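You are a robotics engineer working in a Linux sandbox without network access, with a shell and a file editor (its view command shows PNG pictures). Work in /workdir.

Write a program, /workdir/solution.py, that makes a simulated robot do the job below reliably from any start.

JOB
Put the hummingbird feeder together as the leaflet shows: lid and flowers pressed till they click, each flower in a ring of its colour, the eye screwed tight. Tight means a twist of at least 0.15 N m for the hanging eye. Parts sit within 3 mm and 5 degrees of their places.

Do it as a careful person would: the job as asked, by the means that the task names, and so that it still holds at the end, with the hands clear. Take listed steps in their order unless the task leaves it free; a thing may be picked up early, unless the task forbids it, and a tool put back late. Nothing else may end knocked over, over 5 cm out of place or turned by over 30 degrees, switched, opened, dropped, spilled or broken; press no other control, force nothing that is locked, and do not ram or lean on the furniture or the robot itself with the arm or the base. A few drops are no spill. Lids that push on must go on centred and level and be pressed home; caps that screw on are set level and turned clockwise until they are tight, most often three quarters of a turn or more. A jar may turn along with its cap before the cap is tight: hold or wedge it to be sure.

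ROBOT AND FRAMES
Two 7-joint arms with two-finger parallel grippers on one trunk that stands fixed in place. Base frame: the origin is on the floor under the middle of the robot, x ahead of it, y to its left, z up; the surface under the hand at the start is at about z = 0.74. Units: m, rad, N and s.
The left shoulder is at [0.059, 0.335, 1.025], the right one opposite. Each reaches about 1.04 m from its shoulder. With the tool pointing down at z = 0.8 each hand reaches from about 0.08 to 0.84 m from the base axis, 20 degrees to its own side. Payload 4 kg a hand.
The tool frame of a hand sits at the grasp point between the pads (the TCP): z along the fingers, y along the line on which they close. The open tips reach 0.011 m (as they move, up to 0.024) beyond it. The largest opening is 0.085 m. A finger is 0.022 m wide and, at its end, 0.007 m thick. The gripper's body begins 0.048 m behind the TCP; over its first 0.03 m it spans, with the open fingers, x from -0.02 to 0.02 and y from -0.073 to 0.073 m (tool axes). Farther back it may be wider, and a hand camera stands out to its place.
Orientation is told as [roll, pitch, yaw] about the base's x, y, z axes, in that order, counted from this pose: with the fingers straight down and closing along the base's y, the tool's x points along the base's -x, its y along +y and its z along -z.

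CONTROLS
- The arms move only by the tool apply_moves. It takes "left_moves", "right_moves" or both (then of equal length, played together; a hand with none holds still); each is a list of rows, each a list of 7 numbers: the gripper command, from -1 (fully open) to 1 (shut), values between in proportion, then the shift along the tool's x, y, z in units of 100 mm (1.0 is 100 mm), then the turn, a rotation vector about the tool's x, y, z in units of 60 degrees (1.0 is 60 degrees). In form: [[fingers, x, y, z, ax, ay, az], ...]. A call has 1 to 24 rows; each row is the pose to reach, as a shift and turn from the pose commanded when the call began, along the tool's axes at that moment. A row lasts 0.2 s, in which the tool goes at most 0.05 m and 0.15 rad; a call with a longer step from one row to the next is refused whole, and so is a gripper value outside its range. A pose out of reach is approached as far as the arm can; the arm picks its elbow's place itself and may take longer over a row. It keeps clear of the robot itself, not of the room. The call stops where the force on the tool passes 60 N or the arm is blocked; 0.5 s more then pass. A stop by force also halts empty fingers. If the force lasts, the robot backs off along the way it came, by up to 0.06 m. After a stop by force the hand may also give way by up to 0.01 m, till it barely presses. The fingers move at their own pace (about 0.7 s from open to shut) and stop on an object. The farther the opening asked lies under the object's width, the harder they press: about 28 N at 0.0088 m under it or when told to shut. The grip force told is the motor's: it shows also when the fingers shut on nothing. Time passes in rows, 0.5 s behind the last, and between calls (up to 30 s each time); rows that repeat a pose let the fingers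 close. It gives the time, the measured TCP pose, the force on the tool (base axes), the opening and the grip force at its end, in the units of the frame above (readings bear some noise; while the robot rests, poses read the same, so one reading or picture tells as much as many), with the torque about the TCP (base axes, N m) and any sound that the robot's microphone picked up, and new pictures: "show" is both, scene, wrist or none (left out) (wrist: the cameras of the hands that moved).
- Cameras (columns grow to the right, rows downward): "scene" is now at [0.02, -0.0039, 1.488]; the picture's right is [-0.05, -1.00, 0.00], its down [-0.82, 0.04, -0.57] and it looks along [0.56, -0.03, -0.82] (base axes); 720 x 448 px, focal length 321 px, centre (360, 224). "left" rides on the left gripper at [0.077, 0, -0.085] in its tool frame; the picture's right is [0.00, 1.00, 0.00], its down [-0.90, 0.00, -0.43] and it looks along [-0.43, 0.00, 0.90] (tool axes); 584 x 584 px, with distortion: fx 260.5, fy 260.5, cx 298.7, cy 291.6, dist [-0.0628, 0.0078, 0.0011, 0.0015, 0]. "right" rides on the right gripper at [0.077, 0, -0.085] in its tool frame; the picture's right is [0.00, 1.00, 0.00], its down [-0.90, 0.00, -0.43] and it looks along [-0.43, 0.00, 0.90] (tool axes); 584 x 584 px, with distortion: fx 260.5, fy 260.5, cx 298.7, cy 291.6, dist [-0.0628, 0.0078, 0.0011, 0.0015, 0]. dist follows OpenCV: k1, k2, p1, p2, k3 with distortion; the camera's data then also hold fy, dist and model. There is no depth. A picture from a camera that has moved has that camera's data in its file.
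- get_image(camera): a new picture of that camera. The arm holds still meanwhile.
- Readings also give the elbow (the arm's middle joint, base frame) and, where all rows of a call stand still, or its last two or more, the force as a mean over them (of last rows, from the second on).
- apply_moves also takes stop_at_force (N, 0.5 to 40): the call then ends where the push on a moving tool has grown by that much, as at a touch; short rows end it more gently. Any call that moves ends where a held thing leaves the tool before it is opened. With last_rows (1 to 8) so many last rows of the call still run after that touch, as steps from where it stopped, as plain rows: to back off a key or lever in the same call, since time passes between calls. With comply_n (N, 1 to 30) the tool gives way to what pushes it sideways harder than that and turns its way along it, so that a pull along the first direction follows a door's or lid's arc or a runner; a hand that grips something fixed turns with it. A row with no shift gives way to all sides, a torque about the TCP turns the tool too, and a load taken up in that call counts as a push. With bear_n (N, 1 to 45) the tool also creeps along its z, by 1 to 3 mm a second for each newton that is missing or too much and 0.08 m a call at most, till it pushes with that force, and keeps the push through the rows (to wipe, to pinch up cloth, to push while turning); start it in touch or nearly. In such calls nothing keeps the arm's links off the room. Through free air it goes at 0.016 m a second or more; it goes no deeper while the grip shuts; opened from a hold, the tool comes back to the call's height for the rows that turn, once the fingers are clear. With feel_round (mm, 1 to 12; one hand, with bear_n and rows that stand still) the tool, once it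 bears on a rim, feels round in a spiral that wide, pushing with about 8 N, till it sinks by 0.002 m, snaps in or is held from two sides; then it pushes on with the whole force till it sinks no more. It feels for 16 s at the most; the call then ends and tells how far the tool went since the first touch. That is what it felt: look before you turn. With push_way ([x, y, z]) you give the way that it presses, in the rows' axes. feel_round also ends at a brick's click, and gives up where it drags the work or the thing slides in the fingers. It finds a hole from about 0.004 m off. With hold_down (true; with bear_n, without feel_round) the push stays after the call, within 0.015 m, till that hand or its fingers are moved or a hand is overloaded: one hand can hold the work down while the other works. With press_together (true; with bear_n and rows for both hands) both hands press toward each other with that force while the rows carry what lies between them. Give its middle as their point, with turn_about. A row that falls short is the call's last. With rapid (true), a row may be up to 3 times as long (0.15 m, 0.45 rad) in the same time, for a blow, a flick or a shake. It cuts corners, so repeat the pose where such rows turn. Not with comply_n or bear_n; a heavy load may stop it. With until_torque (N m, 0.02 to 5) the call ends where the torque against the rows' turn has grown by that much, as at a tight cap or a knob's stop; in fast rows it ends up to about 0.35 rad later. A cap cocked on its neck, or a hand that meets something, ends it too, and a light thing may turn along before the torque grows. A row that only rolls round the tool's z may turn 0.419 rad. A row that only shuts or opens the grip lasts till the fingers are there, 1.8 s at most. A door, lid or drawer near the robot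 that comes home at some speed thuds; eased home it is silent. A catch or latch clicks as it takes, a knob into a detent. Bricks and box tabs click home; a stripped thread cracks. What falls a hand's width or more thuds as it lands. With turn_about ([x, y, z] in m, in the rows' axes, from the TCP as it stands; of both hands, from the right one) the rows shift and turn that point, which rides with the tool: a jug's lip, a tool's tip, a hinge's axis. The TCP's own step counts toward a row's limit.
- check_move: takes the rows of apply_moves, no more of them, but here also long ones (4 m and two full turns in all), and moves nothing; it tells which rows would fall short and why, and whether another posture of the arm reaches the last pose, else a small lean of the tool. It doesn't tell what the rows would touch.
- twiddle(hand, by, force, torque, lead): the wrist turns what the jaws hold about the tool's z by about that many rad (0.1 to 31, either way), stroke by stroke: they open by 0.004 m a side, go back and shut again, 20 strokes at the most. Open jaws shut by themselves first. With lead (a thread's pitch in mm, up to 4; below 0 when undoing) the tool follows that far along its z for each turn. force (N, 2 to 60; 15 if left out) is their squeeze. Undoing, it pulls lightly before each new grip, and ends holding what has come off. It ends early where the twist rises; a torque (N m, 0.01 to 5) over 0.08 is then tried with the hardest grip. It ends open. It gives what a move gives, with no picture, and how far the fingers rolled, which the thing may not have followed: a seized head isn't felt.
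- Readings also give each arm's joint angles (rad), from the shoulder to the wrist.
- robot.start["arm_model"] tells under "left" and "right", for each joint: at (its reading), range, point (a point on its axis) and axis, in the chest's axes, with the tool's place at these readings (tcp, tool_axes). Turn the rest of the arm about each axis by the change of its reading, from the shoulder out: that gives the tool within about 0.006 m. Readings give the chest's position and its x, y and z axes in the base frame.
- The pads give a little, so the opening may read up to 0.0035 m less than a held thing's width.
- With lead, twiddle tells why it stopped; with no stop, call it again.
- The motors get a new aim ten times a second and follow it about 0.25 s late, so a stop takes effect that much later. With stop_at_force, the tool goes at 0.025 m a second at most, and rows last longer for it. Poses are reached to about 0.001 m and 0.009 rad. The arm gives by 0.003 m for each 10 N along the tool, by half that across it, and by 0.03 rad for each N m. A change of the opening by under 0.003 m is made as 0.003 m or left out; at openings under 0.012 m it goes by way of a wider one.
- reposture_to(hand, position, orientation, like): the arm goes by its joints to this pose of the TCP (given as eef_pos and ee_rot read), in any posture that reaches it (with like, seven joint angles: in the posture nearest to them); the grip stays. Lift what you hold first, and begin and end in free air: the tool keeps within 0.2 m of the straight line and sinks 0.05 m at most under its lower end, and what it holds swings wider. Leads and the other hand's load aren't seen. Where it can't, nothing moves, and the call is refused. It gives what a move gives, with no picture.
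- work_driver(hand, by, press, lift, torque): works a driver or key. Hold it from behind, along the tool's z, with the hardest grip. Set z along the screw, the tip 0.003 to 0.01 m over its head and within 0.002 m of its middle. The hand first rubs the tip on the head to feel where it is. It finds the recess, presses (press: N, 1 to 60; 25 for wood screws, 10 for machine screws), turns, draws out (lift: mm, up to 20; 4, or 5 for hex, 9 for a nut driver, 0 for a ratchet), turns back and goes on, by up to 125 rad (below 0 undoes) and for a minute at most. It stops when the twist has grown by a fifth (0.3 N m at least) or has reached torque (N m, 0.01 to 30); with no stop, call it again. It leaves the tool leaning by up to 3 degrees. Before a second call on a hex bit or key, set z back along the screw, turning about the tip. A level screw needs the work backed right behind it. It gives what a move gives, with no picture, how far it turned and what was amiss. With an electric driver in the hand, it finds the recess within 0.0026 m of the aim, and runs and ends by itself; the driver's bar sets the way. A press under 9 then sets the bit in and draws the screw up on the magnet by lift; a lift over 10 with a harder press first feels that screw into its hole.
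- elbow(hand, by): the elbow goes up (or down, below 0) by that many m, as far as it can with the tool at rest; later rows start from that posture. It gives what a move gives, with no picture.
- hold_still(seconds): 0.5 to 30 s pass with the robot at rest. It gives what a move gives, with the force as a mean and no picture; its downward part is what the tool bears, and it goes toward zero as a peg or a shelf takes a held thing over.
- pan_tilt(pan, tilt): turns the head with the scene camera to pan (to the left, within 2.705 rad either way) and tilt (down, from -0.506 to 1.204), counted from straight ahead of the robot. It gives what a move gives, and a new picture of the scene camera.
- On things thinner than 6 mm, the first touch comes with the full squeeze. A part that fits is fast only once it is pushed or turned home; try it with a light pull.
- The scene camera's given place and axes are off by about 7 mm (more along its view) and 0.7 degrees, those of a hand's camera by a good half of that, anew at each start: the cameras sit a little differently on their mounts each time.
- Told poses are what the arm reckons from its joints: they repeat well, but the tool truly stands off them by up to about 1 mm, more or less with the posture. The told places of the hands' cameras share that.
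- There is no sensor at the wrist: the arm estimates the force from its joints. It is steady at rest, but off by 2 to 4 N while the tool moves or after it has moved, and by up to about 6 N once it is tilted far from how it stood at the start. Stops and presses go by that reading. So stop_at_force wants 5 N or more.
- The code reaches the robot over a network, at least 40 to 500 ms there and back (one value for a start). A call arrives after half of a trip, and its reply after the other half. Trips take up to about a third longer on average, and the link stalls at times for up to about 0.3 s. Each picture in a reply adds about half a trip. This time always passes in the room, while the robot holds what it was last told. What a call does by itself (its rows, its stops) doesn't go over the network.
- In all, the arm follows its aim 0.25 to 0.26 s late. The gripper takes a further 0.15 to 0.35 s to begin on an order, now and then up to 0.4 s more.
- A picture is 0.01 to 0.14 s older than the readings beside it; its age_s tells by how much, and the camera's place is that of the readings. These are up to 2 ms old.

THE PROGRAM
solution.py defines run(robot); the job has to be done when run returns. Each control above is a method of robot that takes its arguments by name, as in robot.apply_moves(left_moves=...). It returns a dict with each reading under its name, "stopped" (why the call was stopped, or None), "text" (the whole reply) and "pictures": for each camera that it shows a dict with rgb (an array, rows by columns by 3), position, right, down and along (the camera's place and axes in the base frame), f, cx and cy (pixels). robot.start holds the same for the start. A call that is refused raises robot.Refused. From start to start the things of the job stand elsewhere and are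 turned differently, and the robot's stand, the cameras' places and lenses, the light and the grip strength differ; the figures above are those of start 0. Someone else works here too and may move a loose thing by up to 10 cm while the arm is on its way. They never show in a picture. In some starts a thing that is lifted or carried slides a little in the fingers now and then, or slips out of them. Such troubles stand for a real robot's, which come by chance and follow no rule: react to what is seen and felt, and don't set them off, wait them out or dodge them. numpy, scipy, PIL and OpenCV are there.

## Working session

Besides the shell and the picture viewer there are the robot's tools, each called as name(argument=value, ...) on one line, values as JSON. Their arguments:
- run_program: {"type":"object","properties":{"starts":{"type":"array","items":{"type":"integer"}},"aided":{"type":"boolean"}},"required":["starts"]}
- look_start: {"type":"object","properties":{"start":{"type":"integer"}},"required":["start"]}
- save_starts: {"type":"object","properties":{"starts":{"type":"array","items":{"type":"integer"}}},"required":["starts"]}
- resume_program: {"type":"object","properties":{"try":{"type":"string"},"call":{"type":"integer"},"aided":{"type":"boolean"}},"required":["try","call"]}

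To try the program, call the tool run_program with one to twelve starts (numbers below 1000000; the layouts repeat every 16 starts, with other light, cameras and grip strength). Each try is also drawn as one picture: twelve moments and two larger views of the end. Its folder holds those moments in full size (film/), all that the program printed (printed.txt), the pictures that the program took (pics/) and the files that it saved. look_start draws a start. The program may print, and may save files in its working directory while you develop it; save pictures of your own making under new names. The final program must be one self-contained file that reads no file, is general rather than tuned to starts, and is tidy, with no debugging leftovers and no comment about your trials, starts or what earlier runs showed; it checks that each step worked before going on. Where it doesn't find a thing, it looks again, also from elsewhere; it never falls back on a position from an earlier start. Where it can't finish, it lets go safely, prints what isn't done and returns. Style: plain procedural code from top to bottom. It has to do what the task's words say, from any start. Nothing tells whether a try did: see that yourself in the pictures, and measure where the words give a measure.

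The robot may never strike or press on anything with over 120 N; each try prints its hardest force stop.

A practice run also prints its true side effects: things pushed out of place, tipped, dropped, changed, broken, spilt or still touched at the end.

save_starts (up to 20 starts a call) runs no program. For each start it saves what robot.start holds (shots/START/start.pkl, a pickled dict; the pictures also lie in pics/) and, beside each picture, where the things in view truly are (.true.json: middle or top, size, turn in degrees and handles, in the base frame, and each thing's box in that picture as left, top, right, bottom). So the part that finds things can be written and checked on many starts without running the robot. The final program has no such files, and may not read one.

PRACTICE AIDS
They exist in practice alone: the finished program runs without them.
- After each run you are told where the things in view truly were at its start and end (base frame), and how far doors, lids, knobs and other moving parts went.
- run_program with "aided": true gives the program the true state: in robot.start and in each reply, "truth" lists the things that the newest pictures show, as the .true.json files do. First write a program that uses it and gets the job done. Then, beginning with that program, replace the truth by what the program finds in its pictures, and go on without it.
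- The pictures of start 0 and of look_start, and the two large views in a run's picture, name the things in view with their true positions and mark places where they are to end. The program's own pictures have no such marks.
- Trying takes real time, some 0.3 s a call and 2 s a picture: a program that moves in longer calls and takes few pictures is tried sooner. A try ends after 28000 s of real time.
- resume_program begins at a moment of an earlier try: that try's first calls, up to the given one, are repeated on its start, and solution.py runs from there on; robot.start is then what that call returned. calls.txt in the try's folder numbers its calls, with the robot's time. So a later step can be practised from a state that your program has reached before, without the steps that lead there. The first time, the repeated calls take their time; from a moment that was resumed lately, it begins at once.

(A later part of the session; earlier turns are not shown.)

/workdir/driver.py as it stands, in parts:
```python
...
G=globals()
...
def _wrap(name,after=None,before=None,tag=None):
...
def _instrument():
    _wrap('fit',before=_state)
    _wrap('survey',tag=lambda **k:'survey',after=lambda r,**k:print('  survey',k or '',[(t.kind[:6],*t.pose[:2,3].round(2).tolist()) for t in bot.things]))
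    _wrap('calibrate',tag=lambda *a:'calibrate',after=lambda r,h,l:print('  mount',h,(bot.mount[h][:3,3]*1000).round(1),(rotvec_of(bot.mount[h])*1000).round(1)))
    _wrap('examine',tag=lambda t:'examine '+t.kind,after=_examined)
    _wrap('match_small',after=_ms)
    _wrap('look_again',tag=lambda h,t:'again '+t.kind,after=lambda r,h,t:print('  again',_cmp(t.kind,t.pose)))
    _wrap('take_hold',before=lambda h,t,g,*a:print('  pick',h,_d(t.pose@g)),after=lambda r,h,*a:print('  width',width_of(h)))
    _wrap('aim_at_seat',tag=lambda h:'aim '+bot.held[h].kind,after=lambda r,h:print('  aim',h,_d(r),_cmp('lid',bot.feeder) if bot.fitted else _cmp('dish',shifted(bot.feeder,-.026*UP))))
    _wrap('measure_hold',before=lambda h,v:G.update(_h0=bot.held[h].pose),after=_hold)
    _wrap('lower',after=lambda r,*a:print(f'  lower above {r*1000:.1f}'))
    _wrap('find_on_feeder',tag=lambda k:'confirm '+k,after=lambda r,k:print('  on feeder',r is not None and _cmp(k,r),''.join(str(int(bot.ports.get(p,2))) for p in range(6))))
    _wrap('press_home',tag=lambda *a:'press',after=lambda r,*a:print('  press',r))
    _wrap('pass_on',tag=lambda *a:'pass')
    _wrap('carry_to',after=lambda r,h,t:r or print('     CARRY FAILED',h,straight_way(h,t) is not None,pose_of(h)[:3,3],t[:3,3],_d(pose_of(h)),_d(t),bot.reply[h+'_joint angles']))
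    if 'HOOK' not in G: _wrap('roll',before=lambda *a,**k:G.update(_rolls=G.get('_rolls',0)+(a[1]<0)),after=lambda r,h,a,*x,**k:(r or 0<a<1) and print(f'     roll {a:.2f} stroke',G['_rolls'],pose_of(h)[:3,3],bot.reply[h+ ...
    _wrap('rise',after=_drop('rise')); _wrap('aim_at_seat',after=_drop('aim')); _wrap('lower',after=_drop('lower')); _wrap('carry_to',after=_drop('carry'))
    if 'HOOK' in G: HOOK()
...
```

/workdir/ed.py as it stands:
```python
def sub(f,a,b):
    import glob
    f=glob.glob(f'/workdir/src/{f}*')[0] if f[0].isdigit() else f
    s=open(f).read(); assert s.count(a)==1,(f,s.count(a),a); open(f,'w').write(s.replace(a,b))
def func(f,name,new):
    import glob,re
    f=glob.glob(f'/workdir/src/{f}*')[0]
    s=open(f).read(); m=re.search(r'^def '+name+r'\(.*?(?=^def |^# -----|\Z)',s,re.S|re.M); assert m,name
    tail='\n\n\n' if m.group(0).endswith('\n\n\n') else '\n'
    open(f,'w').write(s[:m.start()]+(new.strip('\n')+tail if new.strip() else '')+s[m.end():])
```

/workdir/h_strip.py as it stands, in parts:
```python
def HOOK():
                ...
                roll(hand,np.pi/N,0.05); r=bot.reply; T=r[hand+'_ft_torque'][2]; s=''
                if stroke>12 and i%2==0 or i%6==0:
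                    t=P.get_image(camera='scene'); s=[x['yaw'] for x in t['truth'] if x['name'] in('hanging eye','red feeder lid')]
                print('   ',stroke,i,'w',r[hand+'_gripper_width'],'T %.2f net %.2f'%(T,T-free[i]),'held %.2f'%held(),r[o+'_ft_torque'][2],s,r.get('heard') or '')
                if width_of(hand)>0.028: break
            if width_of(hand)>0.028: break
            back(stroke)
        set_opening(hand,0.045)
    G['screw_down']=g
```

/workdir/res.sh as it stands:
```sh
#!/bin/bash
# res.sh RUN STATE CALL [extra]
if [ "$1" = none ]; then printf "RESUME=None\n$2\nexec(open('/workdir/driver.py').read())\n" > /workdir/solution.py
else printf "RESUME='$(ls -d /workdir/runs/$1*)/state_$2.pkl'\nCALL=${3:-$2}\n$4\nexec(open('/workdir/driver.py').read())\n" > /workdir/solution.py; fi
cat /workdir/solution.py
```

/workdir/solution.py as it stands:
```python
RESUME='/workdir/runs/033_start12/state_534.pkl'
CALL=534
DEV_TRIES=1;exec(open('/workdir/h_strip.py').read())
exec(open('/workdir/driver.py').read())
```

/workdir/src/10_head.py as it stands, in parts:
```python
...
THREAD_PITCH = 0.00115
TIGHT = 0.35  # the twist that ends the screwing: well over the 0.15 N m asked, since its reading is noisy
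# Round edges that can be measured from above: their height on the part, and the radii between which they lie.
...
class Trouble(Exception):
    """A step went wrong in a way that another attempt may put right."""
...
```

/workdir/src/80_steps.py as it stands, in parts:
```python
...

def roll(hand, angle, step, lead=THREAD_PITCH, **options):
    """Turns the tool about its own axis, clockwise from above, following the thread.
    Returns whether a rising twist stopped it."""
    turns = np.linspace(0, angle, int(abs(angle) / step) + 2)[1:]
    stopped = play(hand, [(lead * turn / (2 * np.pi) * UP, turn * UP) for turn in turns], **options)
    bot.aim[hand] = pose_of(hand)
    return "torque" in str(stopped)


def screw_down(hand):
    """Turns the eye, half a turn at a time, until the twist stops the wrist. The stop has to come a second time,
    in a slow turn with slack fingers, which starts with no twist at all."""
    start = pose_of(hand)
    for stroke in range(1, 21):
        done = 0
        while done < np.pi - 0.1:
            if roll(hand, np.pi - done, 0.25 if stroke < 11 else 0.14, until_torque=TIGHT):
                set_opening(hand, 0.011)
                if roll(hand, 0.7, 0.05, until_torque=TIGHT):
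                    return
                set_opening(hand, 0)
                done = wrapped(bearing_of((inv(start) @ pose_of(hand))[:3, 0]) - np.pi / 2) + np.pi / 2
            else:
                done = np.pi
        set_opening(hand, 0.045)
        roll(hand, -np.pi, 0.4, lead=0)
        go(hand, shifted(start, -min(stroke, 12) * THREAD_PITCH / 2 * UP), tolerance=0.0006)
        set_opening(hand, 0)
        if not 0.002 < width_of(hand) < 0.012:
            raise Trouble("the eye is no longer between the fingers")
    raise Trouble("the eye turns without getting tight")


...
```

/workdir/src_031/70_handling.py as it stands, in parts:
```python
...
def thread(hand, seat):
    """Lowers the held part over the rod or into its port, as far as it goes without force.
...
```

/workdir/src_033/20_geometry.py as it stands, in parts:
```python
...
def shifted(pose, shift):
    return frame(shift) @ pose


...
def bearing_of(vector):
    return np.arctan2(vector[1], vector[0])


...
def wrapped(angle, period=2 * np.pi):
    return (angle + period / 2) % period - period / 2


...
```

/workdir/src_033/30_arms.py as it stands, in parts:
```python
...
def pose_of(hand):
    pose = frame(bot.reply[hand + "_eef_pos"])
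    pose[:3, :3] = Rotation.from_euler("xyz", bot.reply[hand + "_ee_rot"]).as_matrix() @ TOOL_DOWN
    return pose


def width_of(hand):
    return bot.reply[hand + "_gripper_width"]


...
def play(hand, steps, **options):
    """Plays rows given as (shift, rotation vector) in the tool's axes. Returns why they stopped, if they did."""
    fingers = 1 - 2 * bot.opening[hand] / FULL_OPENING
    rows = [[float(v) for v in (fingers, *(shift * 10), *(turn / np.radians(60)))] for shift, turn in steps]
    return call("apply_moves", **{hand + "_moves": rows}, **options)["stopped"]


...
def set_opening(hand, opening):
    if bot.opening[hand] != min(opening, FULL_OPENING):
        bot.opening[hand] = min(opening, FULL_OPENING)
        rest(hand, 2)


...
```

```bash
cd /workdir && python - <<'E'
from ed import *
func('80','roll','''
def roll(hand, angle, step, lead=THREAD_PITCH, **options):
    """Turns the tool about its own axis, clockwise from above, following the thread.
    Returns whether a rising twist stopped it."""
    turns = np.linspace(0, angle, int(abs(angle) / step) + 2)[1:]
    stopped = play(hand, [(lead * turn / (2 * np.pi) * UP, turn * UP) for turn in turns], **options)
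    bot.aim[hand] = pose_of(hand)
    return "torque" in str(stopped)


def half_turn(hand):
    """Turns the eye on by half a turn at most: briskly while it runs free, and in small steps where a twist is felt.
    Returns whether it is tight, going by the mean of several readings, since each one is noisy."""
    start, twists, felt = pose_of(hand), [], False
    for _ in range(60):
        left = np.pi / 2 - wrapped(bearing_of((inv(start) @ pose_of(hand))[:3, 0]) - np.pi / 2)
        if left < 0.04:
            break
        if felt:
            roll(hand, 0.05, 0.1)
            twists.append(bot.reply[hand + "_ft_torque"][2])
            if len(twists) >= 5 and np.mean(twists[-5:]) > TIGHT:
                return True
            felt = len(twists) < 5 or np.mean(twists[-5:]) > TIGHT / 4
        else:
            felt, twists = roll(hand, left, 0.2, until_torque=TIGHT), []
    return False
''')
func('80','screw_down','''
def screw_down(hand):
    """Turns the eye until it is tight, taking a new grip after each half turn."""
    start = pose_of(hand)
    for stroke in range(1, 21):
        if half_turn(hand):
            return
        set_opening(hand, 0.045)
        roll(hand, -np.pi, 0.4, lead=0)
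        go(hand, shifted(start, -min(stroke, 12) * THREAD_PITCH / 2 * UP), tolerance=0.0006)
        set_opening(hand, 0)
        if not 0.002 < width_of(hand) < 0.012:
            raise Trouble("the eye is no longer between the fingers")
    raise Trouble("the eye turns without getting tight")
''')
sub('10','TIGHT = 0.35  # the twist that ends the screwing: well over the 0.15 N m asked, since its reading is noisy','TIGHT = 0.35  # the twist that ends the screwing: well over the 0.15 N m asked, since it is only estimated')
s=open('driver.py').read()
import re
i=s.index("    if 'HOOK' not in G: _wrap('roll'"); j=s.index('\n',i)
s=s[:i]+"""    _wrap('roll',after=lambda r,h,a,*x,**k:a>0 and G.setdefault('_tw',[]).append(('STOP ' if r else '' if a<.06 else '|')+'%.2f'%bot.reply[h+'_ft_torque'][2]))
    _wrap('half_turn',after=lambda r,h:(G.setdefault('_st',[]).append(' '.join(G.pop('_tw'))),r and print('  strokes',len(G['_st']),' '.join(G.pop('_st')),'w',width_of(h))))"""+s[j:]
open('driver.py','w').write(s)
E
grep -h "  held" runs/03[123]_*/printed.txt | python -c "
import sys,re,numpy as np
for l in sys.stdin:
    m=re.search(r'true tilt (\d+) .*moved \[(.*)\]',l)
    if m and (int(m[1])>=3 or np.abs(np.array(m[2].split(),float)).max()>2.5): print(l.strip()[:170])
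"
```

```text
held lid at [ 0.4636 -0.251   0.8944] tilt 0 turn -165.2 | err [-0.4 -1.   2.4] true tilt 1 yaw 72.0 moved [-2.9 -2.3 -0. ]
held yellow flower at [0.4414 0.0318 0.8938] tilt 0 turn -47.8 | err [ 1.4 -4.2  5.8] true tilt 0 yaw 99.0 moved [ 2.5 -4.6  0. ]
held white flower at [ 0.4856 -0.0602  0.8916] tilt 0 turn 87.3 | err [-0.4 -0.2  0.6] true tilt 3 yaw 39.0 moved [-0.9 -0.1  0. ]
held white flower at [ 0.2769 -0.0429  0.8942] tilt 0 turn -32.2 | err [ 0.9 -1.9  2.2] true tilt 15 yaw 67.0 moved [-0.5  0.1  0. ]
held white flower at [0.6068 0.0667 0.8938] tilt 0 turn -164.7 | err [-1.2 -0.3  0.8] true tilt 1 yaw 175.0 moved [-2.7 -0.7  0. ]
held yellow flower at [0.4161 0.1085 0.8943] tilt 0 turn -149.8 | err [ 10.1  65.5 117.3] true tilt 0 yaw -77.0 moved [-1.1 -2.9 -0. ]
held white flower at [0.4049 0.1808 0.8928] tilt 0 turn 120.1 | err [ 3.9 -1.2  0.8] true tilt 20 yaw 128.0 moved [ 1.9 -0.8  0. ]
held white flower at [0.359  0.2106 0.8937] tilt 0 turn 118.0 | err [ 4.  -1.4  0.7] true tilt 21 yaw 126.0 moved [ 0.4 -0.3  0. ]
held white flower at [ 0.382 -0.032  0.892] tilt 0 turn 136 | err [0.7 0.3 0.2] true tilt 9 yaw 119.0 moved [-1.   0.6  0. ]
held yellow flower at [ 0.577 -0.06   0.894] tilt 0 turn 178 | err [1.3 1.2 0.2] true tilt 1 yaw -92.0 moved [2.9 1.  0. ]
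held white flower at [ 0.523 -0.164  0.893] tilt 0 turn 58 | err [-1.  -1.4  1.9] true tilt 0 yaw 127.0 moved [ 0.4 -2.8  0. ]
held yellow flower at [0.395 0.184 0.893] tilt 0 turn -60 | err [-0.1  2.1 -0.8] true tilt 1 yaw 77.0 moved [-0.4  2.8  0. ]
held yellow flower at [ 0.558 -0.143  0.892] tilt 0 turn 75 | err [ 1.   0.8 -0.8] true tilt 3 yaw -9.0 moved [1.1 0.6 0. ]
held white flower at [ 0.632 -0.12   0.892] tilt 0 turn 150 | err [-0.4  0.   0.8] true tilt 3 yaw -150.0 moved [-0.2  0.7  0. ]
```

```bash
cd /workdir && ./res.sh none "DEV_TRIES=4" && cat > summ.sh <<'E'
#!/bin/bash
for r in /workdir/runs/$1_*; do echo "--- $(basename $r) $(tail -1 $r/printed.txt)"; grep "Trouble\|Not done\|strokes\|Traceback\|Error\|press \|feel_round" $r/printed.txt | sed 's/F \[.*{.bear_n/ /' | cut -c1-${2:-260}; grep FINAL $r/printed.txt | sed "s/[', ]\+/ /g"; done
E
chmod +x summ.sh
```

```text
RESUME=None
DEV_TRIES=4
exec(open('/workdir/driver.py').read())
```

run_program(starts=[200,205,206,211,212,213,214,215,216,217,218,219], aided=true)

```text
start 200: the program ran to its end; ended at 1254 s after 646 calls; force stops 0; side effects: none; picture: runs/037_start200/film.png
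truly, at the start (base frame, m): feeder dish middle [0.529, -0.051, 0.8], turned -92.0 degrees; perch ring middle [0.525, -0.3, 0.746], turned -97.0 degrees; spacer tube middle [0.721, -0.264, 0.757], turned 94.0 degrees; ant moat middle [0.704, -0.375, 0.752], turned 118.0 degrees; red feeder lid middle [0.434, 0.133, 0.752], turned 167.0 degrees; yellow feeder flower middle [0.731, 0.312, 0.752], turned -4.0 degrees; white feeder flower middle [0.688, -0.038, 0.752], turned -165.0 degrees; yellow feeder flower middle [0.815, 0.213, 0.752], turned 110.0 degrees; white feeder flower middle [0.767, -0.136, 0.752], turned 163.0 degrees; yellow feeder flower middle [0.686, 0.051, 0.752], turned 60.0 degrees; white feeder flower middle [0.61, 0.224, 0.752], turned -26.0 degrees; hanging eye middle [0.699, -0.16, 0.749], turned -105.0 degrees; lamp crown middle [0.5, -0.525, 0.776], turned -90.0 degrees; thumb nut middle [0.6, -0.5, 0.747], turned -90.0 degrees; flower rack middle [0.71, 0.17, 0.748], turned -90.0 degrees; thumb nut middle [0.6, -0.57, 0.747], turned -90.0 degrees
truly, at the end (base frame, m): feeder dish middle [0.538, -0.053, 0.8], turned -93.0 degrees; perch ring middle [0.539, -0.052, 0.782], turned 163.0 degrees; ant moat middle [0.538, -0.052, 0.837], turned 131.0 degrees; red feeder lid middle [0.538, -0.053, 0.778], turned -77.0 degrees; yellow feeder flower middle [0.55, -0.101, 0.777], turned -79.0 degrees; white feeder flower middle [0.502, -0.087, 0.777], turned -108.0 degrees; yellow feeder flower middle [0.574, -0.018, 0.777], turned -26.0 degrees; white feeder flower middle [0.527, -0.004, 0.777], turned 103.0 degrees; yellow feeder flower middle [0.49, -0.038, 0.777], turned 43.0 degrees; white feeder flower middle [0.586, -0.067, 0.777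], turned -43.0 degrees; hanging eye middle [0.538, -0.053, 0.873], turned 171.0 degrees; lamp crown middle [0.5, -0.525, 0.776], turned -90.0 degrees
at at [ 0.704 -0.375  0.752] tilt 0 turn 0 | err [ 0.  -0.3  0. ] true tilt 0 yaw 118.0
  width 0.0555
  held moat at [ 0.432 -0.026  0.902] tilt 0 turn 14 | err [ 0.6 -0.3  0.6] true tilt 0 yaw 132.0 moved [ 0.  -0.5  0. ]
  aim right b-15 l38 lid at [ 0.536 -0.055  0.778] tilt 0 turn 44 | err [-0.5 -0.7  0. ] true tilt 0 yaw -75.0
    #486 910.8 apply r p [0.5282, -0.0518, 0.8549] F [-1.1, -1.9, -2.4] w 0.0555 21.2 {'stop_at_force': 7} stopped in row 11 (right hand): FORCE 
  lower above -0.1
  on feeder moat at [ 0.536 -0.053  0.836] tilt 0 turn 0 | err [ 0.5  0.6 -1.3] true tilt 0 yaw 133.0 111111
The moat is in place.
== #495 t=929 eye
     match eye 0.882 tilt 108 z 0.7400
  examine True eye at [ 0.7   -0.161  0.75 ] tilt 108 turn -104 | err [ 0.7 -0.6  1. ] true tilt 108 yaw -105.0
  pick right b-14 l17
  again eye at [ 0.701 -0.161  0.75 ] tilt 108 turn -104 | err [ 2.3 -0.9  1. ] true tilt 108 yaw -105.0
  width 0.0261
  held eye at [ 0.481 -0.107  0.895] tilt 0 turn -136 | err [-0.   0.1 -2.7] true tilt 0 yaw -136.0 moved [0. 0. 0.]
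  aim left b44 l0 lid at [ 0.537 -0.053  0.778] tilt 0 turn 45 | err [1.4 0.8 0. ] true tilt 0 yaw -75.0
    #535 999.4 apply l p [0.5379, -0.0532, 0.9056] F [-2.5, -1.3, 1.5] w 0.006 21.5 {'stop_at_force': 7} stopped in row 5 (left hand): FORCE 
  lower above 1.0
    #540 1011.1 apply r p [0.5232, -0.1052, 0.8104] F [1.5, -2.6, -1.6] w 0.0432 0.1 {'stop_at_force': 7} stopped in row 7 (right hand): FORCE 
    #542 1026.6 apply l p [0.5354, -0.0521, 0.902] F [3.3, -1.7, -0.2] w 0.006 21.2 {'bear_n': 8, 'feel_round': 4} stopped in row 4 (left hand): it sank and bears again, or is held from two sides {'the left tool went since the first touch': [-0.0023, 0.0013, -0.0036]}
    #620 1202.9 apply l p [0.5349, -0.0518, 0.8949] F [-1.7, -0.2, 1.0] w 0.0081 21.7 {'until_torque': 0.35} stopped in row 6 (left hand): the torque grew by the amount asked 
  strokes 13 |-0.15 |-0.09 |0.10 |-0.01 |0.22 |0.04 |-0.07 |0.09 |-0.18 |-0.03 |-0.07 |-0.21 STOP 0.45 0.44 0.52 0.50 0.48 0.41 w 0.0117
  on feeder eye at [ 0.539 -0.052  0.87 ] tilt 0 turn 63 | err [ 0.7  1.1 -3.3] true tilt 0 yaw 171.0 111111
The eye is in place.
The feeder is complete.
FINAL [('dis', 0, 800, 0), ('per', 1, 782, 0, 0), ('spa', 1, 807, 0), ('moa', 1, 837, 0), ('lid', 0, 778, 0), ('yel', 49, 777, 0), ('yel', 50, 777, 0), ('yel', 50, 777, 0), ('whi', 50, 777, 0), ('whi', 50, 777, 0), ('whi', 50, 777, 0), ('eye', 0, 873, 0)]
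cpu 46.899279119 clock 1253.7 calls 645

start 205: the program ran to its end; ended at 1354 s after 668 calls; force stops 0; side effects: none; picture: runs/037_start205/film.png
truly, at the start (base frame, m): feeder dish middle [0.451, -0.046, 0.8], turned -91.0 degrees; perch ring middle [0.444, -0.285, 0.746], turned 75.0 degrees; spacer tube middle [0.663, 0.064, 0.757], turned 21.0 degrees; ant moat middle [0.669, -0.059, 0.752], turned 28.0 degrees; red feeder lid middle [0.539, 0.276, 0.752], turned -5.0 degrees; yellow feeder flower middle [0.736, 0.3, 0.752], turned -164.0 degrees; white feeder flower middle [0.757, 0.056, 0.752], turned 85.0 degrees; yellow feeder flower middle [0.601, 0.122, 0.752], turned 151.0 degrees; white feeder flower middle [0.572, -0.06, 0.752], turned -33.0 degrees; yellow feeder flower middle [0.608, 0.027, 0.752], turned -33.0 degrees; white feeder flower middle [0.787, 0.147, 0.752], turned 17.0 degrees; hanging eye middle [0.702, -0.284, 0.749], turned -90.0 degrees; thumb nut middle [0.6, -0.5, 0.747], turned -90.0 degrees; lamp crown middle [0.5, -0.525, 0.776], turned -90.0 degrees; flower rack middle [0.71, 0.17, 0.748], turned -90.0 degrees
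truly, at the end (base frame, m): feeder dish middle [0.456, -0.042, 0.8], turned -94.0 degrees; perch ring middle [0.456, -0.042, 0.782], turned -168.0 degrees; ant moat middle [0.457, -0.042, 0.837], turned 10.0 degrees; red feeder lid middle [0.456, -0.042, 0.778], turned -47.0 degrees; yellow feeder flower middle [0.49, -0.079, 0.777], turned 148.0 degrees; white feeder flower middle [0.441, -0.09, 0.777], turned 172.0 degrees; yellow feeder flower middle [0.407, -0.053, 0.777], turned 148.0 degrees; white feeder flower middle [0.422, -0.005, 0.777], turned -49.0 degrees; yellow feeder flower middle [0.471, 0.005, 0.777], turned -156.0 degrees; white feeder flower middle [0.505, -0.031, 0.777], turned -137.0 degrees; hanging eye middle [0.456, -0.042, 0.873], turned -51.0 degrees; lamp crown middle [0.5, -0.525, 0.776], turned -90.0 degrees
 #506 998.9 apply r p [0.4499, -0.0417, 0.8552] F [1.4, 0.2, 1.8] w 0.0556 21.2 {'stop_at_force': 7} stopped in row 8 (right hand): FORCE 
  lower above 0.0
  on feeder moat at [ 0.458 -0.047  0.839] tilt 0 turn 0 | err [ 0.7 -0.4  1.7] true tilt 0 yaw 11.0 111111
The moat is in place.
== #515 t=1020 eye
     match eye 0.892 tilt 108 z 0.7400
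  examine True eye at [ 0.703 -0.285  0.75 ] tilt 108 turn -90 | err [ 1.4 -0.7  1. ] true tilt 108 yaw -90.0
  pick right b0 l0
  again eye at [ 0.703 -0.285  0.75 ] tilt 108 turn -90 | err [ 1.3 -0.6  1. ] true tilt 108 yaw -90.0
  width 0.0259
     CARRY FAILED left False [0.5503 0.0489 1.0035] [ 0.38   -0.0441  0.92  ] b-179 l0 b-2 l0 [-0.412, 0.983, -0.581, 1.691, -1.208, 1.145, -2.215]
  held eye at [ 0.38  -0.044  0.895] tilt 0 turn -2 | err [-0.9  0.8 -2.2] true tilt 0 yaw -2.0 moved [-0.  0.  0.]
  aim left b-2 l0 lid at [ 0.457 -0.044  0.778] tilt 0 turn -47 | err [-0.2  2.   0. ] true tilt 0 yaw -47.0
    #559 1107.7 apply l p [0.4566, -0.045, 0.9075] F [-2.6, 0.6, 0.6] w 0.0059 20.7 {'stop_at_force': 7} stopped in row 4 (left hand): FORCE 
    #560 1109.0 apply l p [0.4565, -0.044, 0.9074] F [-2.7, -0.2, 1.0] w 0.0059 21.0 {'stop_at_force': 7} stopped in row 3 (left hand): FORCE 
  lower above 2.8
    #565 1120.9 apply r p [0.4693, -0.0971, 0.8119] F [0.2, -3.4, 1.7] w 0.043 0.1 {'stop_at_force': 7} stopped in row 6 (right hand): FORCE 
    #567 1140.4 apply l p [0.4555, -0.0422, 0.9068] F [0.6, -6.7, 5.1] w 0.0059 20.6 {'bear_n': 8, 'feel_round': 4}  {'the left tool went since the first touch': [-0.0007, 0.002, -0.0006]}
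    #568 1141.6 apply l p [0.4554, -0.0423, 0.9068] F [0.2, -1.4, -0.6] w 0.0059 21.2 {'stop_at_force': 7} stopped in row 3 (left hand): FORCE 
    #641 1302.2 apply l p [0.4554, -0.0417, 0.9] F [0.6, -0.3, -1.0] w 0.0059 21.1 {'until_torque': 0.35} stopped in row 4 (left hand): the torque grew by the amount asked 
  strokes 13 |0.09 |0.04 |0.03 |-0.06 |0.00 |0.00 |0.05 |0.01 |0.08 |0.08 |-0.12 |0.03 STOP -0.15 0.39 0.44 0.43 0.40 0.49 w 0.0066
  on feeder eye at [ 0.457 -0.043  0.872] tilt 0 turn 125 | err [ 0.8 -1.  -1.1] true tilt 0 yaw -51.0 111111
The eye is in place.
The feeder is complete.
FINAL [('dis', 0, 800, 0), ('per', 0, 782, 0, -1), ('spa', 0, 807, 0), ('moa', 1, 837, 0), ('lid', 0, 778, 0), ('yel', 50, 777, 0), ('yel', 50, 777, 0), ('yel', 49, 777, 0), ('whi', 50, 777, 0), ('whi', 50, 777, 0), ('whi', 50, 777, 0), ('eye', 0, 873, 0)]
cpu 47.468514781 clock 1353.7 calls 665

start 206: the program ran to its end; ended at 1443 s after 711 calls; force stops 0; side effects: none; picture: runs/037_start206/film.png
truly, at the start (base frame, m): feeder dish middle [0.5, -0.058, 0.8], turned 172.0 degrees; perch ring middle [0.413, -0.276, 0.746], turned 92.0 degrees; spacer tube middle [0.796, -0.014, 0.757], turned -31.0 degrees; ant moat middle [0.62, -0.24, 0.752], turned -38.0 degrees; red feeder lid middle [0.466, 0.252, 0.752], turned -92.0 degrees; yellow feeder flower middle [0.65, 0.376, 0.752], turned 89.0 degrees; white feeder flower middle [0.708, 0.301, 0.752], turned -33.0 degrees; yellow feeder flower middle [0.58, 0.332, 0.752], turned -179.0 degrees; white feeder flower middle [0.587, 0.057, 0.752], turned 56.0 degrees; yellow feeder flower middle [0.692, -0.056, 0.752], turned 178.0 degrees; white feeder flower middle [0.69, 0.036, 0.752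], turned -67.0 degrees; hanging eye middle [0.636, -0.06, 0.749], turned -178.0 degrees; thumb nut middle [0.6, -0.5, 0.747], turned -90.0 degrees; lamp crown middle [0.5, -0.525, 0.776], turned -90.0 degrees; flower rack middle [0.71, 0.17, 0.748], turned -90.0 degrees
truly, at the end (base frame, m): feeder dish middle [0.508, -0.06, 0.8], turned 172.0 degrees; perch ring middle [0.508, -0.062, 0.782], turned 74.0 degrees; ant moat middle [0.508, -0.061, 0.837], turned -39.0 degrees; red feeder lid middle [0.508, -0.06, 0.778], turned -166.0 degrees; yellow feeder flower middle [0.543, -0.096, 0.777], turned 45.0 degrees; white feeder flower middle [0.556, -0.048, 0.777], turned 152.0 degrees; yellow feeder flower middle [0.522, -0.012, 0.777], turned 45.0 degrees; white feeder flower middle [0.473, -0.024, 0.777], turned 99.0 degrees; yellow feeder flower middle [0.459, -0.072, 0.777], turned 131.0 degrees; white feeder flower middle [0.494, -0.108, 0.777], turned 23.0 degrees; hanging eye middle [0.508, -0.06, 0.873], turned -49.0 degrees; lamp crown middle [0.5, -0.525, 0.776], turned -90.0 degrees
ply r p [0.4988, -0.0587, 0.8553] F [1.0, -1.1, 0.5] w 0.0557 20.7 {'stop_at_force': 7} stopped in row 8 (right hand): FORCE 
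  lower above 0.2
  on feeder moat at [ 0.505 -0.064  0.838] tilt 0 turn 0 | err [-0.5 -0.8  1.4] true tilt 0 yaw -38.0 111111
The moat is in place.
== #558 t=1118 eye
     match eye 0.863 tilt 108 z 0.7400
  examine True eye at [ 0.637 -0.062  0.75 ] tilt 108 turn -179 | err [ 0.7 -1.8  1. ] true tilt 108 yaw -178.0
  pick right b-93 l-16
  again eye at [ 0.636 -0.06   0.75 ] tilt 108 turn -179 | err [ 0.4 -0.3  1. ] true tilt 108 yaw -178.0
  width 0.025
     CARRY FAILED left False [0.5499 0.0483 1.0036] [ 0.4282 -0.0629  0.92  ] b177 l-29 b0 l0 [-0.403, 0.983, -0.569, 1.686, -1.211, 1.159, -1.691]
  held eye at [ 0.429 -0.062  0.894] tilt 0 turn -0 | err [-3.2  0.1 -0.4] true tilt 5 yaw -1.0 moved [0. 0. 0.]
  aim left b0 l0 lid at [ 0.506 -0.064  0.778] tilt 0 turn -45 | err [ 1.4 -0.8  0. ] true tilt 0 yaw -165.0
    #600 1195.8 apply l p [0.5071, -0.0647, 0.9078] F [-1.9, 0.0, 2.4] w 0.0061 20.3 {'stop_at_force': 7} stopped in row 3 (left hand): FORCE 
    #601 1197.1 apply l p [0.5068, -0.0643, 0.9077] F [-0.7, -0.1, 3.8] w 0.0061 20.2 {'stop_at_force': 7} stopped in row 3 (left hand): FORCE 
  lower above 3.1
    #606 1208.8 apply r p [0.5202, -0.1166, 0.8116] F [0.1, -1.3, 2.6] w 0.0432 0.5 {'stop_at_force': 7} stopped in row 7 (right hand): FORCE 
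    #608 1228.3 apply l p [0.5054, -0.0645, 0.9047] F [-8.2, 4.5, 10.3] w 0.0061 19.8 {'bear_n': 8, 'feel_round': 4}  {'the left tool went since the first touch': [-0.001, -0.0001, -0.0031]}
    #609 1229.5 apply l p [0.5054, -0.0627, 0.9021] F [-1.7, 0.4, -2.2] w 0.0061 20.1 {'stop_at_force': 7} stopped in row 3 (left hand): FORCE 
    #687 1392.8 apply l p [0.5062, -0.0604, 0.8953] F [-1.0, 0.8, 1.3] w 0.0061 20.4 {'until_torque': 0.35} stopped in row 4 (left hand): the torque grew by the amount asked 
  strokes 13 |0.06 |-0.16 |0.01 |-0.06 |0.02 |-0.13 |0.04 |-0.06 |0.11 |-0.03 |0.01 |0.10 STOP -0.14 0.27 0.37 0.42 0.44 0.41 w 0.007
  on feeder eye at [ 0.508 -0.061  0.872] tilt 0 turn 126 | err [ 0.1 -1.3 -1.1] true tilt 0 yaw -49.0 111111
The eye is in place.
The feeder is complete.
FINAL [('dis', 0, 800, 0), ('per', 2, 782, 0, 0), ('spa', 1, 807, 0), ('moa', 1, 837, 0), ('lid', 0, 778, 0), ('yel', 50, 777, 0), ('yel', 50, 777, 0), ('yel', 50, 777, 0), ('whi', 49, 777, 0), ('whi', 50, 777, 0), ('whi', 50, 777, 0), ('eye', 0, 873, 0)]
cpu 51.349423465 clock 1442.7 calls 711

start 211: the program ran to its end; ended at 1202 s after 638 calls; force stops 0; side effects: none; picture: runs/037_start211/film.png
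truly, at the start (base frame, m): feeder dish middle [0.508, 0.119, 0.8], turned -80.0 degrees; perch ring middle [0.463, -0.171, 0.746], turned 65.0 degrees; spacer tube middle [0.68, 0.153, 0.757], turned 29.0 degrees; ant moat middle [0.671, -0.199, 0.752], turned 154.0 degrees; red feeder lid middle [0.408, 0.312, 0.752], turned -16.0 degrees; yellow feeder flower middle [0.682, 0.008, 0.752], turned -43.0 degrees; white feeder flower middle [0.796, 0.271, 0.752], turned -105.0 degrees; yellow feeder flower middle [0.627, 0.281, 0.752], turned -79.0 degrees; white feeder flower middle [0.707, 0.105, 0.752], turned -168.0 degrees; yellow feeder flower middle [0.627, 0.137, 0.752], turned 81.0 degrees; white feeder flower middle [0.636, 0.088, 0.752], turned -150.0 degrees; hanging eye middle [0.73, -0.283, 0.749], turned 154.0 degrees; lamp crown middle [0.5, -0.425, 0.776], turned -90.0 degrees; thumb nut middle [0.6, -0.4, 0.747], turned -90.0 degrees; flower rack middle [0.71, 0.27, 0.748], turned -90.0 degrees; thumb nut middle [0.6, -0.47, 0.747], turned -90.0 degrees
truly, at the end (base frame, m): perch ring middle [0.515, 0.122, 0.782], turned -165.0 degrees; ant moat middle [0.514, 0.122, 0.837], turned 169.0 degrees; red feeder lid middle [0.514, 0.122, 0.778], turned -45.0 degrees; yellow feeder flower middle [0.549, 0.087, 0.777], turned -25.0 degrees; white feeder flower middle [0.562, 0.136, 0.777], turned 106.0 degrees; yellow feeder flower middle [0.526, 0.171, 0.777], turned 146.0 degrees; white feeder flower middle [0.478, 0.158, 0.777], turned -153.0 degrees; yellow feeder flower middle [0.466, 0.109, 0.777], turned -160.0 degrees; white feeder flower middle [0.501, 0.074, 0.777], turned -44.0 degrees; hanging eye middle [0.514, 0.122, 0.873],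 turned 160.0 degrees; lamp crown middle [0.5, -0.425, 0.776], turned -90.0 degrees; lamp tank middle [0.55, -0.62, 0.831], turned -90.0 degrees
acer at [0.511 0.121 0.808] tilt 0 turn 0 | err [-0.1  0.6 -0.5] true tilt 0 yaw 59.0 111111
The spacer is in place.
== #452 t=840 moat
     match moat 1.041 tilt 0 z 0.7407
  examine True moat at [ 0.672 -0.199  0.752] tilt 0 turn 0 | err [ 0.7 -0.   0. ] true tilt 0 yaw 154.0
  pick right b-15 l38
  again moat at [ 0.672 -0.199  0.752] tilt 0 turn 0 | err [0.8 0.2 0. ] true tilt 0 yaw 154.0
  width 0.0559
  held moat at [0.403 0.119 0.902] tilt 0 turn 16 | err [ 0.7 -0.3  0.4] true tilt 0 yaw 170.0 moved [ 0.3  0.4 -0. ]
  aim right b1 l38 lid at [0.512 0.119 0.778] tilt 0 turn -44 | err [ 0.5 -0.8  0. ] true tilt 0 yaw -44.0
    #479 885.2 apply r p [0.5038, 0.1185, 0.8556] F [-3.1, -0.3, -0.4] w 0.0559 40.6 {'stop_at_force': 7} stopped in row 12 (right hand): FORCE 
  lower above 0.3
  on feeder moat at [0.511 0.121 0.839] tilt 0 turn 0 | err [-0.4  1.6  1.5] true tilt 0 yaw 170.0 111111
The moat is in place.
== #489 t=907 eye
     match eye 0.893 tilt 108 z 0.7400
  examine True eye at [ 0.73  -0.285  0.75 ] tilt 108 turn 152 | err [-0.3 -1.8  1. ] true tilt 108 yaw 154.0
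  pick right b-118 l0
  again eye at [ 0.73  -0.286  0.75 ] tilt 108 turn 152 | err [-0.1 -2.5  1. ] true tilt 108 yaw 154.0
  width 0.026
  held eye at [0.445 0.081 0.895] tilt 0 turn -149 | err [ 0.9  0.6 -3.4] true tilt 1 yaw -149.0 moved [ 0.  0. -0.]
  aim left b31 l0 lid at [0.511 0.12  0.778] tilt 0 turn -44 | err [0.4 0.2 0. ] true tilt 0 yaw -44.0
    #533 986.4 apply l p [0.5127, 0.1203, 0.902] F [-0.6, 1.1, 0.4] w 0.006 40.0 {'stop_at_force': 7} stopped in row 5 (left hand): FORCE 
  lower above -2.6
    #538 998.9 apply r p [0.5268, 0.0683, 0.811] F [-1.5, 3.2, 0.8] w 0.0432 0.2 {'stop_at_force': 7} stopped in row 7 (right hand): FORCE 
    #615 1160.9 apply l p [0.5124, 0.1229, 0.8953] F [1.1, 3.4, 0.7] w 0.006 40.3 {'until_torque': 0.35} stopped in row 4 (left hand): the torque grew by the amount asked 
  strokes 13 |0.06 |0.10 |0.08 |0.16 |0.08 |0.03 |0.05 |0.26 |0.08 |0.01 |0.11 |0.13 STOP -0.04 0.34 0.56 0.45 0.63 0.65 w 0.006
  on feeder eye at [0.513 0.123 0.871] tilt 0 turn 162 | err [-0.8  0.9 -2. ] true tilt 0 yaw 160.0 111111
The eye is in place.
The feeder is complete.
FINAL [('dis', 0, 800, 0), ('per', 1, 782, 0, 0), ('spa', 1, 807, 0), ('moa', 0, 837, 0), ('lid', 0, 778, 0), ('yel', 49, 777, 0), ('yel', 50, 777, 0), ('yel', 50, 777, 0), ('whi', 50, 777, 0), ('whi', 51, 777, 0), ('whi', 50, 777, 0), ('eye', 0, 873, 0)]
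cpu 45.764379369 clock 1201.9 calls 638

start 212: the program ran to its end; ended at 1466 s after 765 calls; force stops 0; side effects: none; picture: runs/037_start212/film.png
truly, at the start (base frame, m): feeder dish middle [0.5, -0.03, 0.8], turned 115.0 degrees; perch ring middle [0.56, -0.287, 0.746], turned 174.0 degrees; spacer tube middle [0.773, -0.4, 0.757], turned -82.0 degrees; ant moat middle [0.763, -0.17, 0.752], turned 51.0 degrees; red feeder lid middle [0.408, 0.244, 0.752], turned -110.0 degrees; yellow feeder flower middle [0.798, 0.193, 0.752], turned 21.0 degrees; white feeder flower middle [0.635, 0.057, 0.752], turned -21.0 degrees; yellow feeder flower middle [0.718, -0.027, 0.752], turned -91.0 degrees; white feeder flower middle [0.778, -0.076, 0.752], turned -56.0 degrees; yellow feeder flower middle [0.699, 0.353, 0.752], turned -40.0 degrees; white feeder flower middle [0.599, 0.253, 0.752], turned -163.0 degrees; hanging eye middle [0.683, -0.096, 0.749], turned 91.0 degrees; flower rack middle [0.71, 0.17, 0.748], turned -90.0 degrees
truly, at the end (base frame, m): feeder dish middle [0.507, -0.029, 0.8], turned 112.0 degrees; perch ring middle [0.507, -0.029, 0.782], turned -108.0 degrees; ant moat middle [0.507, -0.029, 0.837], turned 47.0 degrees; red feeder lid middle [0.507, -0.029, 0.778], turned 11.0 degrees; yellow feeder flower middle [0.556, -0.019, 0.777], turned -132.0 degrees; white feeder flower middle [0.523, 0.019, 0.777], turned -129.0 degrees; yellow feeder flower middle [0.474, 0.009, 0.777], turned -112.0 degrees; white feeder flower middle [0.54, -0.066, 0.777], turned 77.0 degrees; yellow feeder flower middle [0.491, -0.076, 0.777], turned -55.0 degrees; white feeder flower middle [0.458, -0.039, 0.777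], turned -73.0 degrees; hanging eye middle [0.507, -0.029, 0.872], turned 8.0 degrees; lamp crown middle [0.5, -0.525, 0.776], turned -90.0 degrees
1  0.808] tilt 0 turn 0 | err [-0.8 -0.4 -0.5] true tilt 0 yaw -67.0 111111
The spacer is in place.
== #580 t=1100 moat
     match moat 1.026 tilt 0 z 0.7403
  examine True moat at [ 0.763 -0.17   0.752] tilt 0 turn 0 | err [-0.3  0.3  0. ] true tilt 0 yaw 51.0
  pick right b-15 l38
  again moat at [ 0.763 -0.17   0.752] tilt 0 turn 0 | err [-0.2  0.1  0. ] true tilt 0 yaw 51.0
  width 0.056
  held moat at [0.389 0.079 0.901] tilt 0 turn -0 | err [0.2 0.2 0.1] true tilt 0 yaw 51.0 moved [0.7 0.1 0. ]
  aim right b-15 l38 lid at [ 0.502 -0.032  0.778] tilt 0 turn 15 | err [ 0.4 -0.6  0. ] true tilt 0 yaw 15.0
    #609 1144.2 apply r p [0.4945, -0.0288, 0.8561] F [-0.1, -1.6, 4.9] w 0.056 37.6 {'stop_at_force': 7} stopped in row 12 (right hand): FORCE 
  lower above 0.5
  on feeder moat at [ 0.503 -0.031  0.838] tilt 0 turn 0 | err [-0.1 -0.1  1.3] true tilt 0 yaw 50.0 111111
The moat is in place.
== #618 t=1163 eye
     match eye 0.902 tilt 108 z 0.7400
  examine True eye at [ 0.682 -0.096  0.75 ] tilt 108 turn 92 | err [-0.9 -0.3  1. ] true tilt 108 yaw 91.0
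  pick right b-178 l0
  again eye at [ 0.681 -0.096  0.75 ] tilt 108 turn 92 | err [-2.  -0.1  1. ] true tilt 108 yaw 91.0
  width 0.026
  held eye at [ 0.483 -0.106  0.895] tilt 0 turn 75 | err [-0.   0.  -1.6] true tilt 0 yaw 75.0 moved [0. 0. 0.]
  aim left b74 l0 lid at [ 0.502 -0.031  0.778] tilt 0 turn 15 | err [0.2 0.1 0. ] true tilt 0 yaw 15.0
    #659 1246.0 apply l p [0.5024, -0.0314, 0.9039] F [1.1, 1.1, 2.6] w 0.0056 36.9 {'stop_at_force': 7} stopped in row 5 (left hand): FORCE 
  lower above -0.7
    #664 1257.5 apply r p [0.5149, -0.0837, 0.8114] F [1.1, -1.4, 3.4] w 0.0428 0.4 {'stop_at_force': 7} stopped in row 7 (right hand): FORCE 
    #738 1416.4 apply l p [0.5018, -0.0304, 0.8969] F [1.5, 3.4, 0.8] w 0.006 36.7 {'until_torque': 0.35} stopped in row 6 (left hand): the torque grew by the amount asked 
  strokes 13 |-0.10 |-0.17 |-0.25 |-0.02 |-0.09 |-0.01 |-0.20 |0.01 |-0.07 |-0.10 |-0.12 |-0.14 STOP -0.24 0.10 0.36 0.37 0.35 0.48 0.55 w 0.0069
  on feeder eye at [ 0.507 -0.028  0.872] tilt 0 turn 10 | err [ 0.1  0.9 -0.3] true tilt 0 yaw 8.0 111111
The eye is in place.
The feeder is complete.
FINAL [('dis', 0, 800, 0), ('per', 0, 782, 0, 1), ('spa', 0, 807, 0), ('moa', 0, 837, 0), ('lid', 0, 778, 0), ('yel', 50, 777, 0), ('yel', 50, 777, 0), ('yel', 50, 777, 0), ('whi', 51, 777, 0), ('whi', 50, 777, 0), ('whi', 50, 777, 0), ('eye', 0, 872, 0)]
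cpu 60.839739502 clock 1465.7 calls 763

start 213: the program ran to its end; ended at 1393 s after 725 calls; force stops 0; side effects: none; picture: runs/037_start213/film.png
truly, at the start (base frame, m): feeder dish middle [0.455, 0.044, 0.8], turned 113.0 degrees; perch ring middle [0.559, -0.199, 0.746], turned 69.0 degrees; spacer tube middle [0.577, -0.017, 0.757], turned -80.0 degrees; ant moat middle [0.774, -0.243, 0.752], turned 5.0 degrees; red feeder lid middle [0.531, 0.253, 0.752], turned -170.0 degrees; yellow feeder flower middle [0.669, 0.071, 0.752], turned 84.0 degrees; white feeder flower middle [0.758, 0.143, 0.752], turned -109.0 degrees; yellow feeder flower middle [0.796, 0.368, 0.752], turned -124.0 degrees; white feeder flower middle [0.614, 0.095, 0.752], turned 76.0 degrees; yellow feeder flower middle [0.681, 0.233, 0.757], turned -92.0 degrees; white feeder flower middle [0.76, -0.066, 0.752], turned 25.0 degrees; hanging eye middle [0.645, -0.021, 0.749], turned 122.0 degrees; flower rack middle [0.708, 0.282, 0.748], turned -92.0 degrees; lamp crown middle [0.5, -0.425, 0.776], turned -90.0 degrees; thumb nut middle [0.6, -0.4, 0.747], turned -90.0 degrees
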